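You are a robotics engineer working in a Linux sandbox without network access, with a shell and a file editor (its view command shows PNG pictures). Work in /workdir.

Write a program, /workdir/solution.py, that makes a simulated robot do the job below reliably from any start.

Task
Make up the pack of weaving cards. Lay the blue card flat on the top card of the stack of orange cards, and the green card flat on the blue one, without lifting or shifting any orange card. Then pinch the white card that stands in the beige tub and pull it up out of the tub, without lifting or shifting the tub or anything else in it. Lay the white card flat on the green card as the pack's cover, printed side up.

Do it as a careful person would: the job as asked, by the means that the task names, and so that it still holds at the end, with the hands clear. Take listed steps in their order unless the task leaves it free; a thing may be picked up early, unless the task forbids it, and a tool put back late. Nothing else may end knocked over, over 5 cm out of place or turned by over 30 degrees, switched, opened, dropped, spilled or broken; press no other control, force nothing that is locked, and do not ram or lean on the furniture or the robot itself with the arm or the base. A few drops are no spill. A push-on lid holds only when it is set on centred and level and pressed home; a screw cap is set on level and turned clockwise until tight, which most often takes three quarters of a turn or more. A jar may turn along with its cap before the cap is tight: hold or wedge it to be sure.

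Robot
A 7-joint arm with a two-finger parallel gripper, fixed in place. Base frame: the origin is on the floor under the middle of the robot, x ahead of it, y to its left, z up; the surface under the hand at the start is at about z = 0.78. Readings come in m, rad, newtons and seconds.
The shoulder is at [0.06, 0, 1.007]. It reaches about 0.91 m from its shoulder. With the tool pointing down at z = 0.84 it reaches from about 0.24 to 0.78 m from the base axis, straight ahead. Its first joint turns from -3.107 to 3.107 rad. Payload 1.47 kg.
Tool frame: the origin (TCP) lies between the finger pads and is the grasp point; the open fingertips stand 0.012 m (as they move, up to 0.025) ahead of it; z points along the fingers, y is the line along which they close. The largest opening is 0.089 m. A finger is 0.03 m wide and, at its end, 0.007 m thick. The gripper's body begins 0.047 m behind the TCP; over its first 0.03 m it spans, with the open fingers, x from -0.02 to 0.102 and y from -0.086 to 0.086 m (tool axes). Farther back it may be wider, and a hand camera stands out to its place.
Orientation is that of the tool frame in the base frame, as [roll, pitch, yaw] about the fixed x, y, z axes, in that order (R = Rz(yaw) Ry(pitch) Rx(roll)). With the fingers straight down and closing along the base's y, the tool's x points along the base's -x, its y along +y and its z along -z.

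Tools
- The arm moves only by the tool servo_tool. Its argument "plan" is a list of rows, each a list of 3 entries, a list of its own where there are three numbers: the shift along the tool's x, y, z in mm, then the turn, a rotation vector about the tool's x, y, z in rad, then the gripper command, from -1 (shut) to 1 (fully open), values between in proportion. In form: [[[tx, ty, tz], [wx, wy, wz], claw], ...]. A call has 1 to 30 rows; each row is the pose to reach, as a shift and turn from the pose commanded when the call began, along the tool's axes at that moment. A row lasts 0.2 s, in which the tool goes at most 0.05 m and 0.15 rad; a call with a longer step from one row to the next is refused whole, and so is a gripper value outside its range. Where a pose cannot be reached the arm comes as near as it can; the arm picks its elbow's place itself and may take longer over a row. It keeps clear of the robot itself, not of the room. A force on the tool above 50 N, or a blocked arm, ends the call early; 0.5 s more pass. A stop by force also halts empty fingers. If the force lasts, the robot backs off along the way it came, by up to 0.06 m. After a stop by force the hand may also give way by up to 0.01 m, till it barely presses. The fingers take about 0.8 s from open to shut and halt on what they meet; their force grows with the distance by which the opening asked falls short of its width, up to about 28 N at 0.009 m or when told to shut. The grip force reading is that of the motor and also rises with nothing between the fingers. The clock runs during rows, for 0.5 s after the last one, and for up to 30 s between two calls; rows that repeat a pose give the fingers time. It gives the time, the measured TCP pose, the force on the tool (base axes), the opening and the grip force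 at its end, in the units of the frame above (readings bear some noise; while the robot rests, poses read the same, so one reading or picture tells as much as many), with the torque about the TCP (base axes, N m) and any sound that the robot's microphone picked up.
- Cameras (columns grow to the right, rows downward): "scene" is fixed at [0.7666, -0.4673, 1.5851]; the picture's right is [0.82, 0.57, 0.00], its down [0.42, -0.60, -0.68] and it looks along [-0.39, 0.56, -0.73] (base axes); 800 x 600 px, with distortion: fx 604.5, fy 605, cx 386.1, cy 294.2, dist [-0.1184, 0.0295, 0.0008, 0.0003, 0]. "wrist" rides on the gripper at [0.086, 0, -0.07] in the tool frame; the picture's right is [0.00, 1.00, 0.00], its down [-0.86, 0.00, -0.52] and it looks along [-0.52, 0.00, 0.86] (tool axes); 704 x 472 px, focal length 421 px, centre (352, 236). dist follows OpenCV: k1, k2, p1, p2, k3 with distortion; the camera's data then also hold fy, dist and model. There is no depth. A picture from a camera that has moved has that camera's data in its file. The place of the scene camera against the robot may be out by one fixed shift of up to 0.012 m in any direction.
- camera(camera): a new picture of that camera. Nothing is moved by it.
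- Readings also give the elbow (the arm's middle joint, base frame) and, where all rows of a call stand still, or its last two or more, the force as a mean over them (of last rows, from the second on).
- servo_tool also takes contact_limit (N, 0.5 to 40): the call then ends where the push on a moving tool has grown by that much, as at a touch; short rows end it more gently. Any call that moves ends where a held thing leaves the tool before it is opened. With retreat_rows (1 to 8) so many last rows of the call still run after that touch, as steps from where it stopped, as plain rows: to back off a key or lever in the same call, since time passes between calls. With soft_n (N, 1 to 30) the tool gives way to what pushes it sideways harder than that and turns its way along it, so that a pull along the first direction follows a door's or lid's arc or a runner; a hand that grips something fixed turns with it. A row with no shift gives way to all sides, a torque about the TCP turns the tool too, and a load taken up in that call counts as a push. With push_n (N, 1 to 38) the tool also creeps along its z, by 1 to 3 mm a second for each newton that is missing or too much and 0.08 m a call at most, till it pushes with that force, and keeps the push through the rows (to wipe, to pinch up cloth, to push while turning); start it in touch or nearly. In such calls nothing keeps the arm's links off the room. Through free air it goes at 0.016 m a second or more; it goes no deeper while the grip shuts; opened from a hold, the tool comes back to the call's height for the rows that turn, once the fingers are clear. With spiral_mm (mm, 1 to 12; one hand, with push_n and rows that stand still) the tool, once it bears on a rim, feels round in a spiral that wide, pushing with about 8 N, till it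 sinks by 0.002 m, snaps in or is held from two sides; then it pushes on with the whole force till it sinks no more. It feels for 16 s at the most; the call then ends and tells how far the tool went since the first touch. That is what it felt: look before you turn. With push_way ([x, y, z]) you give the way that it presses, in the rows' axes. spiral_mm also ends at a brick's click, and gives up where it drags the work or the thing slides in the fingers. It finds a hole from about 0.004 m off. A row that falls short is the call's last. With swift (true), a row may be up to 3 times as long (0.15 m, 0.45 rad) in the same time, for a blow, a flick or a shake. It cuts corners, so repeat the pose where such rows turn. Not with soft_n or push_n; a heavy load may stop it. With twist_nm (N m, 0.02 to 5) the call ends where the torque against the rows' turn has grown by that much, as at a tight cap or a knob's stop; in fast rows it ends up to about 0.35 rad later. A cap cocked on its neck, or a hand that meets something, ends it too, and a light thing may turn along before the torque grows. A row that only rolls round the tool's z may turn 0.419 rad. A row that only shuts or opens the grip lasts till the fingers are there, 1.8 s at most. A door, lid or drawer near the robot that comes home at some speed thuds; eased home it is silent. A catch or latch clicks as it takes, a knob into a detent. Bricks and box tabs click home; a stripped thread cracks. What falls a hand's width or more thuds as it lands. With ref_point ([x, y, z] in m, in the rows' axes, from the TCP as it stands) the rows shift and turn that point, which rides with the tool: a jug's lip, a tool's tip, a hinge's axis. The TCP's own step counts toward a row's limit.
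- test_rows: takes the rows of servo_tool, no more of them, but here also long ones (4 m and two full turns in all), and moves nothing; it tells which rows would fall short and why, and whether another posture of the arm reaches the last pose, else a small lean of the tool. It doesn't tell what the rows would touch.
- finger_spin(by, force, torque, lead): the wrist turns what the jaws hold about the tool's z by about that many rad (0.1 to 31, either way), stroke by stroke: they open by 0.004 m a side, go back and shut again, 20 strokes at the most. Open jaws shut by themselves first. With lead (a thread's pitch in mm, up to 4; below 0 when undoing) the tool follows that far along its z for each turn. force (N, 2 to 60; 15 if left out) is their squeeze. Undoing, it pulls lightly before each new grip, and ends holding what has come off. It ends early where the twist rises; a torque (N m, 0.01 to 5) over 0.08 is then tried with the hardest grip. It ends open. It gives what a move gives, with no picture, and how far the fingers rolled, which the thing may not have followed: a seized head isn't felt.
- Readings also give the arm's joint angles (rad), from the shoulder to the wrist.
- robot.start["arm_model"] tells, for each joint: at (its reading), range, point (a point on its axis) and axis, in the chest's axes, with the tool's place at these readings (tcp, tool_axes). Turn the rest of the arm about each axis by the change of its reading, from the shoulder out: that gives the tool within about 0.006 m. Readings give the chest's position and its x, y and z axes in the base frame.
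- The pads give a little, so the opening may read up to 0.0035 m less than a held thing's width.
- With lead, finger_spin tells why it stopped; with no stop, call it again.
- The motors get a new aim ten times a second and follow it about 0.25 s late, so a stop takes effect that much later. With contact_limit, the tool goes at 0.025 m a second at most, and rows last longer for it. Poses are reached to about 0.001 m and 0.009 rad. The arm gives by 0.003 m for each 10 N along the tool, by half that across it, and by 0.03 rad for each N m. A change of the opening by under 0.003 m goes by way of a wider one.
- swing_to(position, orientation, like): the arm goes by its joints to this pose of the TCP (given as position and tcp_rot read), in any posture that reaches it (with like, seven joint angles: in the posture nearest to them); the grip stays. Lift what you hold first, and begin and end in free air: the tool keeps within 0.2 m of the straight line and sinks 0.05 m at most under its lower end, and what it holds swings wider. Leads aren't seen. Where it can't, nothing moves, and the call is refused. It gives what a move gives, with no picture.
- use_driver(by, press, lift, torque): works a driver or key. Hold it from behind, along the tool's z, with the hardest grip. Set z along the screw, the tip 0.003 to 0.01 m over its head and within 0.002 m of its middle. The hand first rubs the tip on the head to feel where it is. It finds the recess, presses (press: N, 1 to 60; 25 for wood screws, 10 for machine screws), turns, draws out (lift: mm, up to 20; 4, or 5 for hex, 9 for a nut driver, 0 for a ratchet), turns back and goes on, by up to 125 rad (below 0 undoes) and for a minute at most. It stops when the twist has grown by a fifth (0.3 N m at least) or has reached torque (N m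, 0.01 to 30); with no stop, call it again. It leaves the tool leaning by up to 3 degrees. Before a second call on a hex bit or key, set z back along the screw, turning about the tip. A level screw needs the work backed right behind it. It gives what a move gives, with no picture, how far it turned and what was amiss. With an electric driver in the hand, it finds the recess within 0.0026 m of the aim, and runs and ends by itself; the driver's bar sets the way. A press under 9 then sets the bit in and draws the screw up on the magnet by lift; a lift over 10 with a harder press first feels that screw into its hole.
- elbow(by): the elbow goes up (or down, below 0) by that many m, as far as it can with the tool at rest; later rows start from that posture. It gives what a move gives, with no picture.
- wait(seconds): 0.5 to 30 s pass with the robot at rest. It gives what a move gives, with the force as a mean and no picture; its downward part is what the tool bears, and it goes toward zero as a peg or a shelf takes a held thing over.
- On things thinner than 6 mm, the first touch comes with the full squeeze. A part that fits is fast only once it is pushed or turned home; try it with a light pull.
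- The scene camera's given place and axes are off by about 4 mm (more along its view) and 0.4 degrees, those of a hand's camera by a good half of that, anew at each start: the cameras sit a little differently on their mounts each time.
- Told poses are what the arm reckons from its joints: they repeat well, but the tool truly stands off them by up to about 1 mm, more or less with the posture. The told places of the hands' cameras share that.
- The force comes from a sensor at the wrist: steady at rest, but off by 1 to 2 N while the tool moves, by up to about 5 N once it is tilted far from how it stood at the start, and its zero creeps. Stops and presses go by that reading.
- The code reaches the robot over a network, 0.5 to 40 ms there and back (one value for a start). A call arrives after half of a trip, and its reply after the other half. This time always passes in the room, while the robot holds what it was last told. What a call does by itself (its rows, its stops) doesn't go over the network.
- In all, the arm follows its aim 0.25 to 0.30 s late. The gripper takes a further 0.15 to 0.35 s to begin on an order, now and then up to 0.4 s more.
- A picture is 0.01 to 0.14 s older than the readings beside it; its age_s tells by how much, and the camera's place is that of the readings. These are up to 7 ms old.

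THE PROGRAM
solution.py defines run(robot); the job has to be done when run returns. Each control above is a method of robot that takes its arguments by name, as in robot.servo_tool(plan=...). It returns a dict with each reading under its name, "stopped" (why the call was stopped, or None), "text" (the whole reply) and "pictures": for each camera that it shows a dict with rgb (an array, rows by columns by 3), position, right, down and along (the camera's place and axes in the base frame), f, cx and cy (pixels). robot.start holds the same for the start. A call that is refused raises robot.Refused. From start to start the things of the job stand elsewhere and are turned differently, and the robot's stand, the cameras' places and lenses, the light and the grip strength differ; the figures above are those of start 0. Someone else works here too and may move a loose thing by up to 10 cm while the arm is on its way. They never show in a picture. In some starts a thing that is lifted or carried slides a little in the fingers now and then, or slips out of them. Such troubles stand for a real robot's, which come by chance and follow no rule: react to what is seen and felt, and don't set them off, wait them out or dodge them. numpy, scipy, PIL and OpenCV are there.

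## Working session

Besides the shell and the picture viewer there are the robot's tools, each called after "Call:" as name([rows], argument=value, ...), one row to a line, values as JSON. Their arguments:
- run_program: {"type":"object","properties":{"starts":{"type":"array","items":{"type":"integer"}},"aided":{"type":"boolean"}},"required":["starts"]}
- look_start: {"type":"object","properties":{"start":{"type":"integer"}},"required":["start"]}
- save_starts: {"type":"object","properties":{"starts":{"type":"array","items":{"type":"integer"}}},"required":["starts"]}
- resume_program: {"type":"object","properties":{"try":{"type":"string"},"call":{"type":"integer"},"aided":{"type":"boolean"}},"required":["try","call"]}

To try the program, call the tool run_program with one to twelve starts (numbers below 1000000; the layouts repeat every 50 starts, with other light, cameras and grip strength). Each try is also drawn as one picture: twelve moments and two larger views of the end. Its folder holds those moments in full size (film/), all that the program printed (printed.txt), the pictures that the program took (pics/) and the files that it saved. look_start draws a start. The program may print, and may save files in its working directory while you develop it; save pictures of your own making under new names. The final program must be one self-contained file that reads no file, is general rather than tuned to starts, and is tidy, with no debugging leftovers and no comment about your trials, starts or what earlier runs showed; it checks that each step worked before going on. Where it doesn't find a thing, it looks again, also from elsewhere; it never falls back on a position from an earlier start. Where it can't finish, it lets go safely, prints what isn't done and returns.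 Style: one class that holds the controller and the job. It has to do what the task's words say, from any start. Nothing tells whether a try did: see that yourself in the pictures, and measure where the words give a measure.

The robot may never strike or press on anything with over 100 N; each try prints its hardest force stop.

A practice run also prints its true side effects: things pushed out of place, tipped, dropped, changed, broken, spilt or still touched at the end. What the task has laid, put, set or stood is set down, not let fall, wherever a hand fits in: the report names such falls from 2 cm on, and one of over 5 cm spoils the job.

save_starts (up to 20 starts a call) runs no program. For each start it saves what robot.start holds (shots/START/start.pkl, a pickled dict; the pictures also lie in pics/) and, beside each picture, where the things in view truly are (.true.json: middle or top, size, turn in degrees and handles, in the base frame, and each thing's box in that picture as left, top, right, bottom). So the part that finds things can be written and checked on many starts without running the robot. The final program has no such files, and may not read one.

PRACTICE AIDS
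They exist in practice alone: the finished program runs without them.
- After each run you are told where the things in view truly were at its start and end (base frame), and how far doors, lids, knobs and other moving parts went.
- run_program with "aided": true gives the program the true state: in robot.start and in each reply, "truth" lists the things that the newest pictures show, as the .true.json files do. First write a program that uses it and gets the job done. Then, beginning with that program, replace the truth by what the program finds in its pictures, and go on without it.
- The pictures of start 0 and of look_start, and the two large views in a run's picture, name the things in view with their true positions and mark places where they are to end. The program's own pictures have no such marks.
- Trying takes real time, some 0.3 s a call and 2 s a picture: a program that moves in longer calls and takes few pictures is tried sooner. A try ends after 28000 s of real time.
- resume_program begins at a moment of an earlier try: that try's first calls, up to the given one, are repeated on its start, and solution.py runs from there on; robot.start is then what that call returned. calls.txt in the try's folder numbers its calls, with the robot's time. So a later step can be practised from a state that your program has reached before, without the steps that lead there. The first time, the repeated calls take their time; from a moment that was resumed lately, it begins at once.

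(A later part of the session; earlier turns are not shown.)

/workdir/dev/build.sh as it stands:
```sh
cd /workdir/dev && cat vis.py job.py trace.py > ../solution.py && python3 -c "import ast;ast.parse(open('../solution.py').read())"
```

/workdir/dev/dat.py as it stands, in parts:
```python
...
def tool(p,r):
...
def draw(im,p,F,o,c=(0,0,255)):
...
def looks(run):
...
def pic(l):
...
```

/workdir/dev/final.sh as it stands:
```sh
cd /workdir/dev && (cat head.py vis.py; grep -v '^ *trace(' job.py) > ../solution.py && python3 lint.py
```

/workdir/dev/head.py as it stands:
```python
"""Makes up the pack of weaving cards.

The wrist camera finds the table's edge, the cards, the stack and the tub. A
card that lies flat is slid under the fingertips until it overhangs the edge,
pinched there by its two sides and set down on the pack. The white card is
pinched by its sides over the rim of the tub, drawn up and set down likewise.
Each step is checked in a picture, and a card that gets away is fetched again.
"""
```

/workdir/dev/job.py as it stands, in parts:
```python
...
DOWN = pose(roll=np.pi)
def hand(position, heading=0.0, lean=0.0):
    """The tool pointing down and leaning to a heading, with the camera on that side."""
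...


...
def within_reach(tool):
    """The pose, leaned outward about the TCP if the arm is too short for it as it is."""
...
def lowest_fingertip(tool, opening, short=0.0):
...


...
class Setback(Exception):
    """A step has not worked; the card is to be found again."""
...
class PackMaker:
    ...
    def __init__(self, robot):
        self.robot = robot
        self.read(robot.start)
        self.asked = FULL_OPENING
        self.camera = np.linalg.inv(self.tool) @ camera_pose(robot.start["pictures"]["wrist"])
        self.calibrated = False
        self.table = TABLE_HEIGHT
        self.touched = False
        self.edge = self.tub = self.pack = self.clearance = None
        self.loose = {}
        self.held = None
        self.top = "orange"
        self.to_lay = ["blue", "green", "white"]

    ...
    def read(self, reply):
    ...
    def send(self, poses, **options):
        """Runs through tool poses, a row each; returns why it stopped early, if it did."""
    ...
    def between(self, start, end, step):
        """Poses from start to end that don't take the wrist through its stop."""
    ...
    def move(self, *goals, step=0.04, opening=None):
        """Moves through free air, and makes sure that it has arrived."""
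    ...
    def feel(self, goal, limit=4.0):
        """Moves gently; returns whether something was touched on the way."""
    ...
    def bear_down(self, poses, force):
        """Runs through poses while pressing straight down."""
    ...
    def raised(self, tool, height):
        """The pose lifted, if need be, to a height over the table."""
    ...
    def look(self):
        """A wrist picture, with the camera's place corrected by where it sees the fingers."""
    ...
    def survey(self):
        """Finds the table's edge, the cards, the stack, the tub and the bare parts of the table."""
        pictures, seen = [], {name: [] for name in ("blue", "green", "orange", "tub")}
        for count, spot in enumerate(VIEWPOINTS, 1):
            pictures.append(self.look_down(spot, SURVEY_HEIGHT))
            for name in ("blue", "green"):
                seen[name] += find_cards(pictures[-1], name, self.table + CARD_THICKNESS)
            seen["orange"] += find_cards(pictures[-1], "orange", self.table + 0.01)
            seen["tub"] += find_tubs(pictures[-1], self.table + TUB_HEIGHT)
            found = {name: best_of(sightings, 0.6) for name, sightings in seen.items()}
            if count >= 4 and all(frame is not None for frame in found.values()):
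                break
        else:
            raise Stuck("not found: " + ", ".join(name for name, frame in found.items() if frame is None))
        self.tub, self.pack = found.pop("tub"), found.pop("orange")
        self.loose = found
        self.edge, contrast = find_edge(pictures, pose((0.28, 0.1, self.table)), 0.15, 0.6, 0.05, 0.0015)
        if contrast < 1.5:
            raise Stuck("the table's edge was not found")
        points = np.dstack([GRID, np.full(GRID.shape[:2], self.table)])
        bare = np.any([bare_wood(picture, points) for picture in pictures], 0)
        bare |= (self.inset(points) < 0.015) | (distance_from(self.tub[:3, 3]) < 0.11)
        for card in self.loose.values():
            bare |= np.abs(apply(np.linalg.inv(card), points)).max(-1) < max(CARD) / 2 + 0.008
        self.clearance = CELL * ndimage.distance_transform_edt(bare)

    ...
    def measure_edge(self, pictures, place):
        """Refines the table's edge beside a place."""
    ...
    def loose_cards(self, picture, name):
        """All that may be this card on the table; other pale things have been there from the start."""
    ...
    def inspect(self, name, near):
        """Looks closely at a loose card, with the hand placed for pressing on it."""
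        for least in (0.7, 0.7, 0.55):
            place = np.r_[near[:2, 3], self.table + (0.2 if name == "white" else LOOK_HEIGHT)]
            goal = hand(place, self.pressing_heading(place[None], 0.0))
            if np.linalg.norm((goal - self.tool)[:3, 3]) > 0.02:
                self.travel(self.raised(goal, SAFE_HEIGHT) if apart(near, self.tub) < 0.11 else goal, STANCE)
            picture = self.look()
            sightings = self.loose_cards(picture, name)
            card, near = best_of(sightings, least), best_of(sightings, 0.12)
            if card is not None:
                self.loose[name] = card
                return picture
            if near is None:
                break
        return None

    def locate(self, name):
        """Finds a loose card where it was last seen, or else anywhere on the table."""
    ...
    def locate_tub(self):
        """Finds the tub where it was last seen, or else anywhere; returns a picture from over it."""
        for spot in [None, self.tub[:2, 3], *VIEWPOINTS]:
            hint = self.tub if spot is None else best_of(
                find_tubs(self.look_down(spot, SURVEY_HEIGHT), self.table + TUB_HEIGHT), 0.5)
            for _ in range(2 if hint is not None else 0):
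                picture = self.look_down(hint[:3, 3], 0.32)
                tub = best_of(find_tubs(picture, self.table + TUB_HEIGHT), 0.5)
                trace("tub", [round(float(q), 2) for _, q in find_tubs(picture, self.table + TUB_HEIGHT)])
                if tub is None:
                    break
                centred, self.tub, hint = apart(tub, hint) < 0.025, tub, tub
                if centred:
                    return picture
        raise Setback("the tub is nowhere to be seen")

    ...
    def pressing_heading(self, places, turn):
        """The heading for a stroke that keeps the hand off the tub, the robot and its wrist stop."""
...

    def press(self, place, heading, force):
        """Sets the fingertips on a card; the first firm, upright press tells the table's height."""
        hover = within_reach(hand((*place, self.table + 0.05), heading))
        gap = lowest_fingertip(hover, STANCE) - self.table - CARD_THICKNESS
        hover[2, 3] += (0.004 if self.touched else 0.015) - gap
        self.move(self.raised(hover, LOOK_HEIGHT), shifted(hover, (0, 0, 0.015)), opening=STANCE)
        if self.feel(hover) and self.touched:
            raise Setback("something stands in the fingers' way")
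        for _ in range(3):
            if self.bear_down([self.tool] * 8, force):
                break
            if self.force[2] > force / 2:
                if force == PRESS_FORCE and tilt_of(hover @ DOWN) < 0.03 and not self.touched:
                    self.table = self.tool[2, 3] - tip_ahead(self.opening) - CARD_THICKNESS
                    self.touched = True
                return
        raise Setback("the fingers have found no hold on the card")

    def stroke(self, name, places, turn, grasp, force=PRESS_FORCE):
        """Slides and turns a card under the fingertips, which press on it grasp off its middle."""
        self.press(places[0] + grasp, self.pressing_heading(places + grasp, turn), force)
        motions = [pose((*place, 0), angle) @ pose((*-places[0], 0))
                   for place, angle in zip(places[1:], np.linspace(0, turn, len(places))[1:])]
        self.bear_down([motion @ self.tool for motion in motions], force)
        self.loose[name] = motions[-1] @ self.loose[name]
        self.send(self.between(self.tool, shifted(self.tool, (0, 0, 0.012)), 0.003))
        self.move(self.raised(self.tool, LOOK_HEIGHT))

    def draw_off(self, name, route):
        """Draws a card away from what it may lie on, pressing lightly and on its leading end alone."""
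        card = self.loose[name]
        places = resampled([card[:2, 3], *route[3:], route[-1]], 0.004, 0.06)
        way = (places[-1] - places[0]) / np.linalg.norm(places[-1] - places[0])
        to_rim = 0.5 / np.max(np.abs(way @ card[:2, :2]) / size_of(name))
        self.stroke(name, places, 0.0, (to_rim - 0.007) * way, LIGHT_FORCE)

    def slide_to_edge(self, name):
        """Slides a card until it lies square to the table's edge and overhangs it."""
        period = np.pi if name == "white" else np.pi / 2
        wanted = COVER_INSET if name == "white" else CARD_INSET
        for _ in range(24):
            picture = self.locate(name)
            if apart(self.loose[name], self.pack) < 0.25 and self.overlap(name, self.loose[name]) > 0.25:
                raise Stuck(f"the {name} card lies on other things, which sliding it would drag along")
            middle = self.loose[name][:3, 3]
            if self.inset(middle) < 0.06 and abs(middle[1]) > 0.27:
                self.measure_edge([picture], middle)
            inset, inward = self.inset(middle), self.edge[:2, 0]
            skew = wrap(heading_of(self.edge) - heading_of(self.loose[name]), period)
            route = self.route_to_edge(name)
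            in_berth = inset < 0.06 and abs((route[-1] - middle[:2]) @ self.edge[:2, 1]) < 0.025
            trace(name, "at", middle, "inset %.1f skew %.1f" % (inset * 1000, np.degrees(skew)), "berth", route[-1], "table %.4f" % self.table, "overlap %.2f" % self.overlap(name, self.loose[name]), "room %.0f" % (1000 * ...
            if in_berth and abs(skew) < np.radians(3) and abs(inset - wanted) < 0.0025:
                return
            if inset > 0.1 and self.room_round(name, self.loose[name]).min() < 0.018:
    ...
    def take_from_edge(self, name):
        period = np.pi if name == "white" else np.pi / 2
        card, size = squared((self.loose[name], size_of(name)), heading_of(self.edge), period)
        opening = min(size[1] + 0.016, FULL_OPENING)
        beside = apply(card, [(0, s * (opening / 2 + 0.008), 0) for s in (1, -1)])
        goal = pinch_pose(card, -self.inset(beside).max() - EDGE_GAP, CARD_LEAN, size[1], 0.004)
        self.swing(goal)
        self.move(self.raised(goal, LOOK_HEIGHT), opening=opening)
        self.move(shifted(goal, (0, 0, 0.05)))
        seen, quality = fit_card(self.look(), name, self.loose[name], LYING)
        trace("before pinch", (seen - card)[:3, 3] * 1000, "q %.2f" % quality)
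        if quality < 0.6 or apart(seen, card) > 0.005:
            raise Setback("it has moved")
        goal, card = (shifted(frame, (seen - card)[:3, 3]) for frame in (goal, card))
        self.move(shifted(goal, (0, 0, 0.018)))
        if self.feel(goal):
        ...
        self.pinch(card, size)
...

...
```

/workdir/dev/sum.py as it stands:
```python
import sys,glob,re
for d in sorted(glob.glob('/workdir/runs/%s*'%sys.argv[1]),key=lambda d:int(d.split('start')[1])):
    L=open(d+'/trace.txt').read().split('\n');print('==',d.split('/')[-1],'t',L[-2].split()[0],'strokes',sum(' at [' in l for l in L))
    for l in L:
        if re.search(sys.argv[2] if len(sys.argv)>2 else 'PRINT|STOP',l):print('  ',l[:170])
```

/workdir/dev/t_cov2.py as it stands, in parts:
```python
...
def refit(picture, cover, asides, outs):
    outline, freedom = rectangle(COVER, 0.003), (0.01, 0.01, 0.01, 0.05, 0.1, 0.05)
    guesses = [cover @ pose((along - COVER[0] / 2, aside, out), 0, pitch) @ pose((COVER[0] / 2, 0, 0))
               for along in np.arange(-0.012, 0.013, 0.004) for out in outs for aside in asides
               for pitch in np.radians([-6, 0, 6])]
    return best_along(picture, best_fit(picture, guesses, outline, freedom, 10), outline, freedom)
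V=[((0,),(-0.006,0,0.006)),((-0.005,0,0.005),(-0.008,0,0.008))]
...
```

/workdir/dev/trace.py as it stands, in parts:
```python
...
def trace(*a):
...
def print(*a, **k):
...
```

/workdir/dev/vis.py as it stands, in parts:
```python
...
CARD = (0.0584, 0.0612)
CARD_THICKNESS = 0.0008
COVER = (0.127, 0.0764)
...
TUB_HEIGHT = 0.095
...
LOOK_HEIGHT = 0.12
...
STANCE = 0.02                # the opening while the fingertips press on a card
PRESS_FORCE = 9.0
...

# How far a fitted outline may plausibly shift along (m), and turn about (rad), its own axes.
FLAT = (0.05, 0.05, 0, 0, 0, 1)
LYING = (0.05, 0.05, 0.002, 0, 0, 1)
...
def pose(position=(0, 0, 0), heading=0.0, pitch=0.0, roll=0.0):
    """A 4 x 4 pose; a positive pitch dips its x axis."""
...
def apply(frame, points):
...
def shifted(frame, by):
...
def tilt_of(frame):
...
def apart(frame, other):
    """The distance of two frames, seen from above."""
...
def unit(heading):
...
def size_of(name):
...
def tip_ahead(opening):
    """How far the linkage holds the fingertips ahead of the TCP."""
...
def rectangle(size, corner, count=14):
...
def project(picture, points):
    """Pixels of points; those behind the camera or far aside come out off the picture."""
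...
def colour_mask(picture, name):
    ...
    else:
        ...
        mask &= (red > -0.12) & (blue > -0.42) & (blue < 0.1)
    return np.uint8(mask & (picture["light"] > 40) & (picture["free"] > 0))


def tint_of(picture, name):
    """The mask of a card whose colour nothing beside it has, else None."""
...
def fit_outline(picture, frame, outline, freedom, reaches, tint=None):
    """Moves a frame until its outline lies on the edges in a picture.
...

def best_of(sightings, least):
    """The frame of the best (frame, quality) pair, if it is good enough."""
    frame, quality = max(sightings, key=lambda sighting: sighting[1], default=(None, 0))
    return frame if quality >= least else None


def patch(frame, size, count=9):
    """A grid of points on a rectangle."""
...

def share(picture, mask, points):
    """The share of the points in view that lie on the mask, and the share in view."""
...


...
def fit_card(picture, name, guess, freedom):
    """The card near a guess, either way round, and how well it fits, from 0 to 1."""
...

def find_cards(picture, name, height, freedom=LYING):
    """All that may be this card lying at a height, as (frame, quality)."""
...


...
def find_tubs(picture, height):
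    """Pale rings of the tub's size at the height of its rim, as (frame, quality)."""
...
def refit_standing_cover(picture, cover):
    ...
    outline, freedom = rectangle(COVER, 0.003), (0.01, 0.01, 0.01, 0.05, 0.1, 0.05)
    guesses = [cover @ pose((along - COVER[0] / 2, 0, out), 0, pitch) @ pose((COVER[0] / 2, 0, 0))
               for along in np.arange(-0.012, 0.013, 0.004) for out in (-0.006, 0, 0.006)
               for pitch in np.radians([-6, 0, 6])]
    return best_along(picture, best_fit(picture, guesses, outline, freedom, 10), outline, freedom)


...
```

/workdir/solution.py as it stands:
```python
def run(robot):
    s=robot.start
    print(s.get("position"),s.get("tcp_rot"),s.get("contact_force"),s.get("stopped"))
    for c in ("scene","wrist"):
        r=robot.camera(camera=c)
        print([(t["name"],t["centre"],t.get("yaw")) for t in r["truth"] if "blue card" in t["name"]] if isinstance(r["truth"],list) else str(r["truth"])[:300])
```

```bash
cd /workdir/dev; grep -h " tub \[" /workdir/runs/0[234]*/trace.txt | grep -v edge | python3 -c "
import sys,re
R=[sorted(eval(l.split('tub ')[1]),reverse=True)+[0,0] for l in sys.stdin]
print(len(R),sorted(r[0] for r in R)[:15],sorted(r[1] for r in R)[-5:])"
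python3 - <<'E'
def edit(fn,pairs):
    s=open(fn).read()
    for a,b in pairs:
        assert s.count(a)==1,(a,s.count(a)); s=s.replace(a,b)
    open(fn,'w').write(s)
edit('vis.py',[
('''    guesses = [cover @ pose((along - COVER[0] / 2, 0, out), 0, pitch) @ pose((COVER[0] / 2, 0, 0))
               for along in np.arange(-0.012, 0.013, 0.004) for out in (-0.006, 0, 0.006)
               for pitch in np.radians([-6, 0, 6])]
''','''    guesses = [cover @ pose((along - COVER[0] / 2, aside, out), 0, pitch) @ pose((COVER[0] / 2, 0, 0))
               for along in np.arange(-0.012, 0.013, 0.004) for aside in (-0.005, 0, 0.005)
               for out in (-0.008, 0, 0.008) for pitch in np.radians([-6, 0, 6])]
'''),
('''def share(picture''','''def without(picture, card, size):
    """The picture with a card masked out, as the fingers are."""
    corners = project(picture, patch(card, np.add(size, 0.006), 2)).reshape(-1, 2)
    return dict(picture, free=cv2.fillConvexPoly(picture["free"].copy(), cv2.convexHull(np.int32(corners)), 0))


def share(picture'''),
])
s=open('job.py').read()
edit('job.py',[
(s[s.index("    def press("):s.index("    def draw_off(")],'''    def press(self, place, heading, force):
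        """Sets the fingertips down, gently, until they press with a force."""
        hover = within_reach(hand((*place, self.table + 0.05), heading))
        gap = lowest_fingertip(hover, STANCE) - self.table - CARD_THICKNESS
        hover[2, 3] += (0.004 if self.table_felt else 0.015) - gap
        self.move(self.raised(hover, LOOK_HEIGHT), shifted(hover, (0, 0, 0.015)), opening=STANCE)
        if self.feel(hover) and self.table_felt:
            raise Setback("something stands in the fingers' way")
        for _ in range(3):
            if self.bear_down([self.tool] * 8, force):
                break
            if self.force[2] > force / 2:
                return
        raise Setback("the fingers have found no hold on the card")

    def still_there(self, name, least):
        """The loose card in a new picture, unless it has been moved since it was last seen."""
        card, quality = fit_card(self.look(), name, self.loose[name], LYING)
        trace("still", name, (card - self.loose[name])[:3, 3] * 1000, "q %.2f" % quality)
        return card if quality >= least and apart(card, self.loose[name]) < 0.006 else None

    def stroke(self, name, places, turn, grasp, force=PRESS_FORCE):
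        """Slides and turns a card under the fingertips, which press on it grasp off its middle.

        The first firm, upright press on a card also tells the table's height.
        """
        self.press(places[0] + grasp, self.pressing_heading(places + grasp, turn), force)
        if self.still_there(name, 0.35) is not None:
            if force == PRESS_FORCE and tilt_of(self.tool @ DOWN) < 0.03 and not self.table_felt:
                self.table = self.tool[2, 3] - tip_ahead(self.opening) - CARD_THICKNESS
                self.table_felt = True
            motions = [pose((*place, 0), angle) @ pose((*-places[0], 0))
                       for place, angle in zip(places[1:], np.linspace(0, turn, len(places))[1:])]
            self.bear_down([motion @ self.tool for motion in motions], force)
            self.loose[name] = motions[-1] @ self.loose[name]
        self.send(self.between(self.tool, shifted(self.tool, (0, 0, 0.012)), 0.003))
        self.move(self.raised(self.tool, LOOK_HEIGHT))

'''),
("        self.touched = False\n","        self.table_felt = False\n"),
('''        seen, quality = fit_card(self.look(), name, self.loose[name], LYING)
        trace("before pinch", (seen - card)[:3, 3] * 1000, "q %.2f" % quality)
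        if quality < 0.6 or apart(seen, card) > 0.005:
''','''        seen = self.still_there(name, 0.6)
        if seen is None:
'''),
('''        for _ in range(24):
            picture = self.locate(name)
''','''        pictures = []
        for _ in range(24):
            picture = self.locate(name)
            pictures.append(without(picture, self.loose[name], size_of(name)))
'''),
("self.measure_edge([picture], middle)","self.measure_edge(pictures[-2:], middle)"),
('''            if card is not None:
                self.loose[name] = card
                return picture
''','''            if card is not None:
                for other in self.loose:
                    self.loose[other] = best_of(self.loose_cards(picture, other), 0.7, self.loose[other])
                self.loose[name] = card
                return picture
'''),
])
edit('vis.py',[('''def best_of(sightings, least):
    """The frame of the best (frame, quality) pair, if it is good enough."""
    frame, quality = max(sightings, key=lambda sighting: sighting[1], default=(None, 0))
    return frame if quality >= least else None
''','''def best_of(sightings, least, otherwise=None):
    """The frame of the best (frame, quality) pair, if it is good enough."""
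    frame, quality = max(sightings, key=lambda sighting: sighting[1], default=(None, 0))
    return frame if quality >= least else otherwise
''')])
edit('job.py',[("for other in self.loose:\n","for other in self.loose.keys() - {name}:\n")])
E
sh final.sh; sh build.sh
```

```text
62 [0.53, 0.55, 0.56, 0.56, 0.65, 0.65, 0.7, 0.71, 0.75, 0.78, 0.78, 0.78, 0.78, 0.78, 0.79] [0.16, 0.16, 0.18, 0.19, 0.28]
1209 lines
```

Call:
run_program(starts=[66])

```text
start 66: the program ran to its end; ended at 199 s after 151 calls; force stops 0; side effects: none; picture: runs/044_start66/film.png
truly, at the start (base frame, m): blue card blank middle [0.401, 0.52, 0.78], turned -11.0 degrees; weaving card middle [0.749, 0.271, 0.789], turned -83.0 degrees; green card blank middle [0.501, 0.411, 0.78], turned 29.0 degrees; pasteboard stock card middle [0.355, 0.12, 0.845], turned -74.0 degrees; waste tub middle [0.363, 0.095, 0.828], turned -164.0 degrees; bead box lid middle [0.671, 0.123, 0.805], turned to -0.0 degrees (shut 0.0, open 170.0); red bead box middle [0.671, 0.12, 0.792], turned -91.0 degrees; black bead bag middle [0.78, 0.065, 0.786], turned -90.0 degrees; measuring jug middle [0.81, -0.128, 0.852], turned 180.0 degrees; gold bugle bead bag middle [0.78, 0.116, 0.783], turned -90.0 degrees; clear seed bead bag middle [0.782, 0.182, 0.783], turned -90.0 degrees; bead scale tare button middle [0.654, -0.325, 0.799], slid to -0.0 (shut 0.0, open 0.002); bead scale middle [0.74, -0.27, 0.789], turned -90.0 degrees; large pompom ring middle [0.853, 0.049, 0.781], turned -90.0 degrees; small pompom ring middle [0.856, 0.052, 0.783], turned -90.0 degrees; threading chart middle [0.633, 0.32, 0.78], its own corners [[0.577, 0.41, 0.78], [0.571, 0.234, 0.78], [0.689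, 0.23, 0.78], [0.695, 0.406, 0.78]], 100% lying open
truly, at the end (base frame, m): pasteboard stock card middle [0.748, 0.271, 0.792], turned 7.0 degrees; waste tub middle [0.363, 0.095, 0.828], turned -164.0 degrees; brass bead bangle middle [0.363, 0.095, 0.787], turned -164.0 degrees; bead box lid middle [0.671, 0.123, 0.805], turned to -0.0 degrees (shut 0.0, open 170.0); red bead box middle [0.671, 0.12, 0.792], turned -91.0 degrees; threading chart middle [0.633, 0.32, 0.78], its own corners [[0.577, 0.41, 0.78], [0.571, 0.234, 0.78], [0.689, 0.23, 0.78], [0.695, 0.406, 0.78]], 100% lying open; black bead bag middle [0.78, 0.065, 0.786], turned -90.0 degrees; gold bugle bead bag middle [0.78, 0.116, 0.783], turned -90.0 degrees; clear seed bead bag middle [0.782, 0.182, 0.783], turned -90.0 degrees
truly, parts that move: bead box lid turns from 0 (shut) to 170 (open) degrees: -0 at the start, -0 to -0 on the way, -0 at the end; bead scale tare button slides from 0 (shut) to 2 (open) mm: -0 at the start, -0 to -0 on the way, -0 at the end
The pack is made up: blue, green and the white cover.
```

```bash
cd /workdir/dev; python3 sum.py 044 'still| at |cover|tub \[|PRINT'; grep -l " tub \[0.5" /workdir/runs/0[234]*/trace.txt; grep -H " tub \[0.5" /workdir/runs/0[234]*/trace.txt | cut -c15-90
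```

```text
== 044_start66 t 195 strokes 7
   29 edge [0.27 0.1  0.78] tub [0.362 0.096 0.875] pack [0.747 0.271 0.79 ] 6.679727982203351
   35 blue at [0.399 0.52  0.781] inset 129.8 skew 11.2 berth [0.31 0.52] table 0.7800 overlap 0.00 room 88
   40 still blue [1.687 1.141 0.   ] q 0.48
   49 blue at [0.289 0.518 0.78 ] inset 19.7 skew 2.7 berth [0.31 0.52] table 0.7787 overlap 0.00 room 71
   54 still blue [0.652 0.982 0.   ] q 0.56
   58 blue at [0.278 0.518 0.78 ] inset 8.5 skew 0.7 berth [0.31 0.52] table 0.7787 overlap 0.00 room 71
   65 still blue [0.833 0.065 0.   ] q 1.00
   92 green at [0.499 0.411 0.78 ] inset 229.8 skew -28.9 berth [0.31 0.41] table 0.7787 overlap 0.00 room 40
   98 still green [-0.52   2.598  0.   ] q 0.56
   107 green at [0.394 0.4   0.78 ] inset 124.3 skew -0.4 berth [0.31 0.4 ] table 0.7787 overlap 0.00 room 157
   112 still green [ 0.81  -0.083  0.   ] q 0.36
   121 green at [0.284 0.398 0.78 ] inset 15.2 skew 1.8 berth [0.31 0.4 ] table 0.7787 overlap 0.00 room 191
   126 still green [0.489 0.4   0.   ] q 0.50
   130 green at [0.277 0.398 0.78 ] inset 8.0 skew 0.3 berth [0.31 0.4 ] table 0.7787 overlap 0.00 room 191
   136 still green [ 0.806 -0.494  0.   ] q 1.00
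   160 tub [0.67, 0.01, 0.0, 0.01, 0.0]
   160 cover [0.359 0.119 0.852] [-74.802  58.706] q 0.89 True
   166 cover close [0.354 0.121 0.845] q 1.00 59.91981190157638 True
   168 cover close [0.354 0.121 0.845] q 1.00 59.983675842671026 True
   195 PRINT The pack is made up: blue, green and the white cover.
/workdir/runs/033_start54/trace.txt
/workdir/runs/033_start56/trace.txt
/workdir/runs/033_start59/trace.txt
/workdir/runs/034_start55/trace.txt
/workdir/runs/035_start55/trace.txt
/workdir/runs/037_start5/trace.txt
033_start54/trace.txt:20 edge [0.322 0.1   0.78 ] tub [0.566 0.084 0.875] pa
033_start56/trace.txt:20 edge [0.321 0.1   0.78 ] tub [0.544 0.154 0.875] pa
033_start59/trace.txt:143 tub [0.56, 0.12, 0.28]
034_start55/trace.txt:158 tub [0.55, 0.01, 0.01, 0.01, 0.04]
035_start55/trace.txt:221 tub [0.56, 0.01, 0.03, 0.02, 0.06, 0.01]
037_start5/trace.txt:219 tub [0.53, 0.01, 0.01, 0.02, 0.05, 0.01]
```

```bash
cd /workdir/dev; python3 - <<'E'
from dat import *
ims=[]
L=looks('044_start66')
for t,name in ((40,'blue'),(54,'blue'),(98,'green'),(112,'green')):
    l=min(L,key=lambda l:abs(l['t']-t));p=pic(l);im=cv2.imread(l['file'])
    c,q=fit_card(p,name,l['loose'][name],LYING)
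    print(q,share(p,colour_mask(p,name),patch(l['loose'][name],np.subtract(CARD,0.012))),fit_outline(p,c,rectangle(CARD,0.007),LYING,(3,2),tint_of(p,name))[1])
    m=colour_mask(p,name)
    cs,_=cv2.findContours(m,cv2.RETR_LIST,cv2.CHAIN_APPROX_NONE);cv2.drawContours(im,cs,-1,(255,0,255),1)
    draw(im,p,c,rectangle(CARD,0.007));ims.append(im)
cv2.imwrite('a.png',np.vstack([np.hstack(ims[:2]),np.hstack(ims[2:])]))
E
```

```text
0.47971781305114636 (np.float64(1.0), np.float64(0.41975308641975306)) 0.8571428571428571
0.5584950029394473 (np.float64(1.0), np.float64(0.4444444444444444)) 0.8928571428571429
0.5641601197156753 (np.float64(1.0), np.float64(0.41975308641975306)) 0.2571428571428571
0.3574368018812463 (np.float64(1.0), np.float64(0.4074074074074074)) 0.6785714285714286
```

View /workdir/dev/a.png

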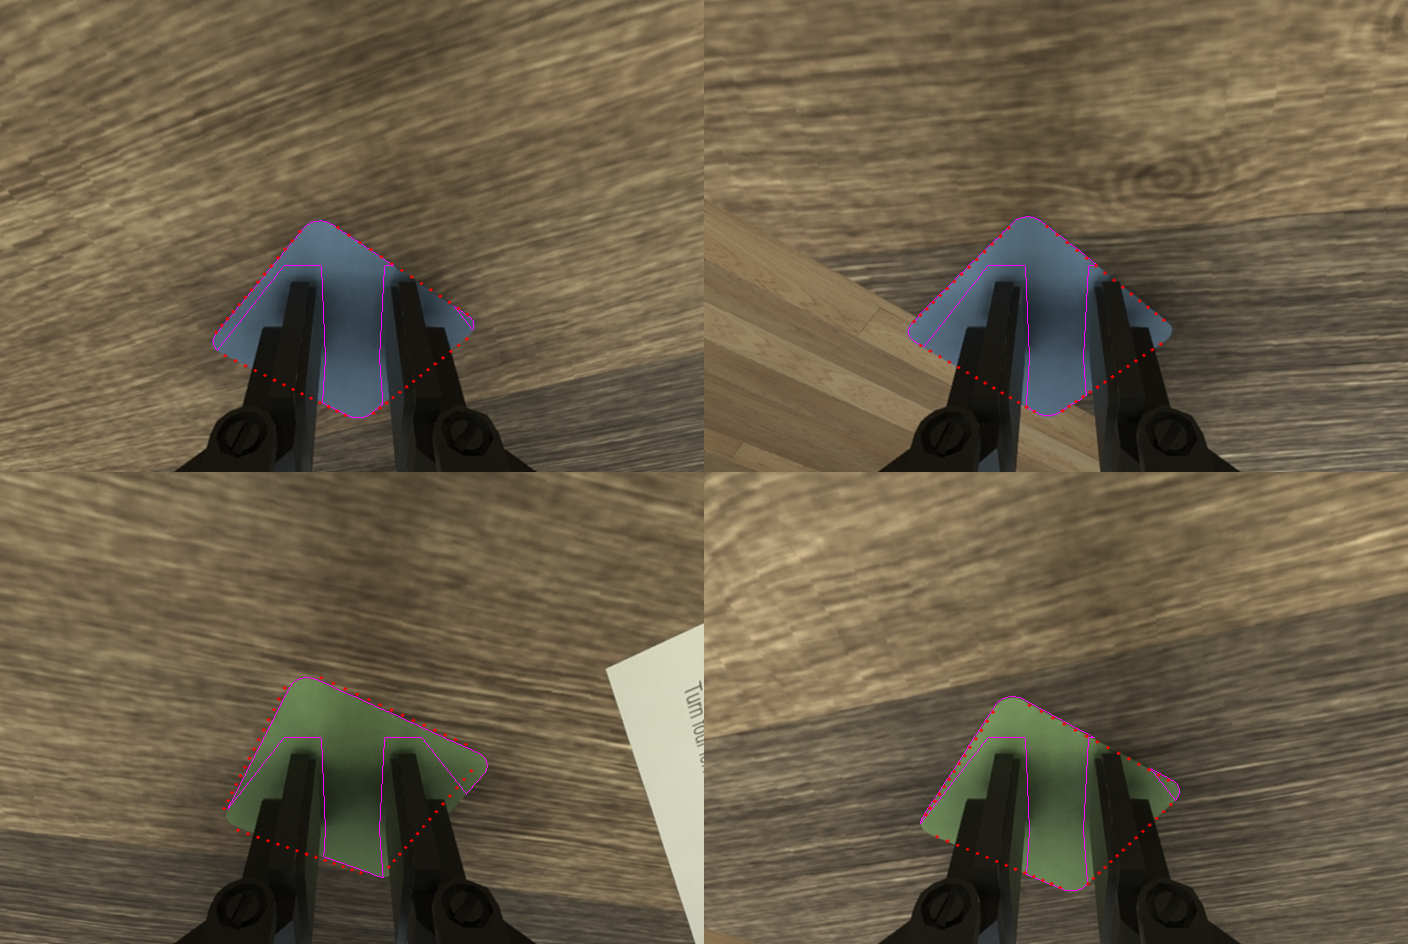

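```bash
cd /workdir/dev; python3 - <<'E'
from dat import *
L=looks('044_start66')
for t,name in ((40,'blue'),(54,'blue'),(98,'green'),(112,'green'),(126,'green')):
    l=min(L,key=lambda l:abs(l['t']-t));p=pic(l);m=colour_mask(p,name);row=[]
    for d in (0,0.003,0.006,0.009,0.012,0.02):
        R=[]
        for a in np.radians(np.arange(0,360,30)):
            c=shifted(l['loose'][name],d*unit(a))
            R.append((share(p,m,patch(c,np.subtract(CARD,0.008),21))[0]-share(p,m,apply(c,rectangle(np.add(CARD,0.008),0)[:,0]))[0]))
        row.append('%d: %.2f-%.2f'%(d*1000,min(R),max(R)))
    print(*row,sep='  ')
E
```

```text
0: 1.00-1.00  3: 0.71-1.00  6: 0.40-1.00  9: 0.40-0.84  12: 0.33-0.82  20: 0.21-0.73
0: 1.00-1.00  3: 0.71-1.00  6: 0.49-0.90  9: 0.35-0.80  12: 0.28-0.78  20: 0.17-0.71
0: 1.00-1.00  3: 0.74-1.00  6: 0.42-0.87  9: 0.22-0.80  12: 0.22-0.77  20: 0.23-0.67
0: 1.00-1.00  3: 0.80-1.00  6: 0.46-0.90  9: 0.27-0.86  12: 0.29-0.88  20: 0.18-0.80
0: 1.00-1.00  3: 0.82-1.00  6: 0.58-0.87  9: 0.34-0.84  12: 0.31-0.83  20: 0.18-0.74
```

```bash
cd /workdir/dev; python3 - <<'E'
def edit(fn,pairs):
    s=open(fn).read()
    for a,b in pairs:
        assert s.count(a)==1,(a,s.count(a)); s=s.replace(a,b)
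    open(fn,'w').write(s)
edit('vis.py',[('''def find_cards(''','''def agreement(picture, name, card):
    """How fully a card's colour fills its supposed place and keeps to it, up to 1."""
    size, mask = size_of(name), colour_mask(picture, name)
    inside, _ = share(picture, mask, patch(card, np.subtract(size, 0.012), 21))
    outside, _ = share(picture, mask, apply(card, rectangle(np.add(size, 0.012), 0)[:, 0]))
    return inside if name == "white" else inside - outside


def find_cards(''')])
s=open('job.py').read()
edit('job.py',[(s[s.index("    def still_there("):s.index("    def stroke(")],''),
('''        if self.still_there(name, 0.35) is not None:
''','''        trace("still", name, "%.2f" % agreement(self.look(), name, self.loose[name]))
        if agreement(self.look(), name, self.loose[name]) > (0.6 if name == "white" else 0.85):
'''),
('''        The first firm, upright press on a card also tells the table's height.
''','''        If the card has been moved away meanwhile, they only lift again. The
        first firm, upright press on a card also tells the table's height.
'''),
('''        seen = self.still_there(name, 0.6)
        if seen is None:
''','''        seen, quality = fit_card(self.look(), name, self.loose[name], LYING)
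        trace("before pinch", (seen - card)[:3, 3] * 1000, "q %.2f" % quality)
        if quality < 0.6 or apart(seen, card) > 0.005:
'''),
('''self.table + TUB_HEIGHT), 0.5)
            for _''','''self.table + TUB_HEIGHT), 0.4)
            for _'''),
('''                tub = best_of(find_tubs(picture, self.table + TUB_HEIGHT), 0.5)''','''                tub = best_of(find_tubs(picture, self.table + TUB_HEIGHT), 0.4)'''),
])
s=open('job.py').read()
s=s.replace('''        trace("still", name, "%.2f" % agreement(self.look(), name, self.loose[name]))
        if agreement(self.look(), name, self.loose[name]) > (0.6 if name == "white" else 0.85):
''','''        picture = self.look()
        trace("still", name, "%.2f" % agreement(picture, name, self.loose[name]))
        if agreement(picture, name, self.loose[name]) > (0.6 if name == "white" else 0.85):
''')
open('job.py','w').write(s)
E
python3 - <<'E'
import sys;sys.path.insert(0,'/workdir/dev')
from dat import *
L=looks('044_start66')
for t,name in ((40,'blue'),(54,'blue'),(98,'green'),(112,'green'),(126,'green')):
    l=min(L,key=lambda l:abs(l['t']-t));p=pic(l);row=[]
    for d in (0,0.003,0.005,0.009,0.012,0.015,0.02):
        R=[agreement(p,name,shifted(l['loose'][name],d*unit(a))) for a in np.radians(np.arange(0,360,30))]
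        row.append('%d: %.2f-%.2f'%(d*1000,min(R),max(R)))
    print(*row,sep='  ')
# tub quality in the survey pictures
import os
Q=[]
for d in sorted(glob.glob('/workdir/runs/03[237]*')+glob.glob('/workdir/runs/027*')):
    if not os.path.exists(d+'/looks.pkl'): continue
    L=looks(os.path.basename(d));tub=[l['tub'] for l in L if l['tub'] is not None][0]
    S=[(q,apart(f,tub)<0.01) for l in L if l['tub'] is None for f,q in find_tubs(pic(l),0.875)]
    Q.append((round(max([q for q,ok in S if ok]),2),round(max([q for q,ok in S if not ok]),2),sum(l['tub'] is None for l in L)))
print(sorted(Q)[:8],max(q[1] for q in Q))
E
```

```text
0: 1.00-1.00  3: 1.00-1.00  5: 0.75-1.00  9: 0.40-1.00  12: 0.41-0.84  15: 0.37-0.88  20: 0.17-0.80
0: 1.00-1.00  3: 1.00-1.00  5: 0.75-1.00  9: 0.56-0.88  12: 0.38-0.81  15: 0.27-0.83  20: 0.24-0.79
0: 1.00-1.00  3: 1.00-1.00  5: 0.73-1.00  9: 0.61-0.85  12: 0.22-0.80  15: 0.22-0.76  20: 0.23-0.71
0: 1.00-1.00  3: 1.00-1.00  5: 0.82-1.00  9: 0.59-0.88  12: 0.28-0.88  15: 0.26-0.87  20: 0.19-0.84
0: 1.00-1.00  3: 1.00-1.00  5: 0.83-1.00  9: 0.70-0.88  12: 0.41-0.87  15: 0.29-0.86  20: 0.21-0.83
[(np.float64(0.7), np.float64(0.25), 4), (np.float64(0.72), np.float64(0.21), 4), (np.float64(0.72), np.float64(0.37), 4), (np.float64(0.74), np.float64(0.26), 4), (np.float64(0.75), np.float64(0.36), 4), (np.float64(0.77), np.float64(0.15), 4), (np.float64(0.79), np.float64(0.22), 4), (np.float64(0.8), np.float64(0.15), 4)] 0.44
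```

```bash
cd /workdir/dev; python3 - <<'E'
def edit(fn,pairs):
    s=open(fn).read()
    for a,b in pairs:
        assert s.count(a)==1,(a,s.count(a)); s=s.replace(a,b)
    open(fn,'w').write(s)
edit('vis.py',[('''    """How fully a card's colour fills its supposed place and keeps to it, up to 1."""
    size, mask = size_of(name), colour_mask(picture, name)
''','''    """How fully a card's colour fills its supposed place and keeps to it, up to 1; deep shadows don't count."""
    size, mask = size_of(name), colour_mask(picture, name)
    picture = dict(picture, free=picture["free"] * (picture["light"] > DARK))
'''),
('''(picture["light"] > 40) & (picture["free"] > 0))''','''(picture["light"] > DARK) & (picture["free"] > 0))'''),
('''
# How far a fitted''','''
DARK = 40                    # the brightness under which colours can't be told

# How far a fitted'''),
])
edit('job.py',[("best_of(sightings, 0.6) for name","best_of(sightings, 0.55) for name")])
E
sh final.sh; sh build.sh
```

```text
1217 lines
```

Call:
run_program(starts=[69])

```text
start 69: the program ran to its end; ended at 230 s after 167 calls; force stops 0; side effects: none; picture: runs/045_start69/film.png
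truly, at the start (base frame, m): blue card blank middle [0.276, 0.362, 0.78], turned -29.0 degrees; weaving card middle [0.699, 0.221, 0.789], turned -83.0 degrees; green card blank middle [0.356, 0.012, 0.78], turned -59.0 degrees; pasteboard stock card middle [0.302, -0.14, 0.845], turned 150.0 degrees; waste tub middle [0.279, -0.126, 0.828], turned 60.0 degrees; bead box lid middle [0.621, 0.073, 0.805], turned to -0.0 degrees (shut 0.0, open 170.0); threading chart middle [0.583, 0.27, 0.78], its own corners [[0.527, 0.36, 0.78], [0.521, 0.184, 0.78], [0.639, 0.18, 0.78], [0.645, 0.356, 0.78]], 100% lying open; red bead box middle [0.621, 0.07, 0.792], turned -91.0 degrees; weaving card middle [0.699, 0.222, 0.788], turned -83.0 degrees; weaving card middle [0.7, 0.221, 0.787], turned -84.0 degrees; weaving card middle [0.7, 0.221, 0.786], turned -83.0 degrees; weaving card middle [0.7, 0.22, 0.785], turned -84.0 degrees; weaving card middle [0.701, 0.22, 0.784], turned -83.0 degrees; weaving card middle [0.702, 0.22, 0.783], turned -80.0 degrees; weaving card middle [0.703, 0.219, 0.781], turned -77.0 degrees; weaving card middle [0.703, 0.219, 0.78], turned -73.0 degrees
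truly, at the end (base frame, m): pasteboard stock card middle [0.699, 0.221, 0.792], turned 7.0 degrees; waste tub middle [0.279, -0.126, 0.828], turned 60.0 degrees; brass bead bangle middle [0.279, -0.126, 0.787], turned 60.0 degrees; bead box lid middle [0.621, 0.073, 0.805], turned to -0.0 degrees (shut 0.0, open 170.0); red bead box middle [0.621, 0.07, 0.792], turned -91.0 degrees; bead scale middle [0.69, -0.32, 0.789], turned -90.0 degrees; black bead bag middle [0.73, 0.015, 0.786], turned -90.0 degrees; measuring jug middle [0.76, -0.178, 0.852], turned 180.0 degrees
truly, parts that move: bead box lid turns from 0 (shut) to 170 (open) degrees: -0 at the start, -0 to -0 on the way, -0 at the end; bead scale tare button slides from 0 (shut) to 2 (open) mm: -0 at the start, -0 to -0 on the way, -0 at the end
The pack is made up: blue, green and the white cover.
```

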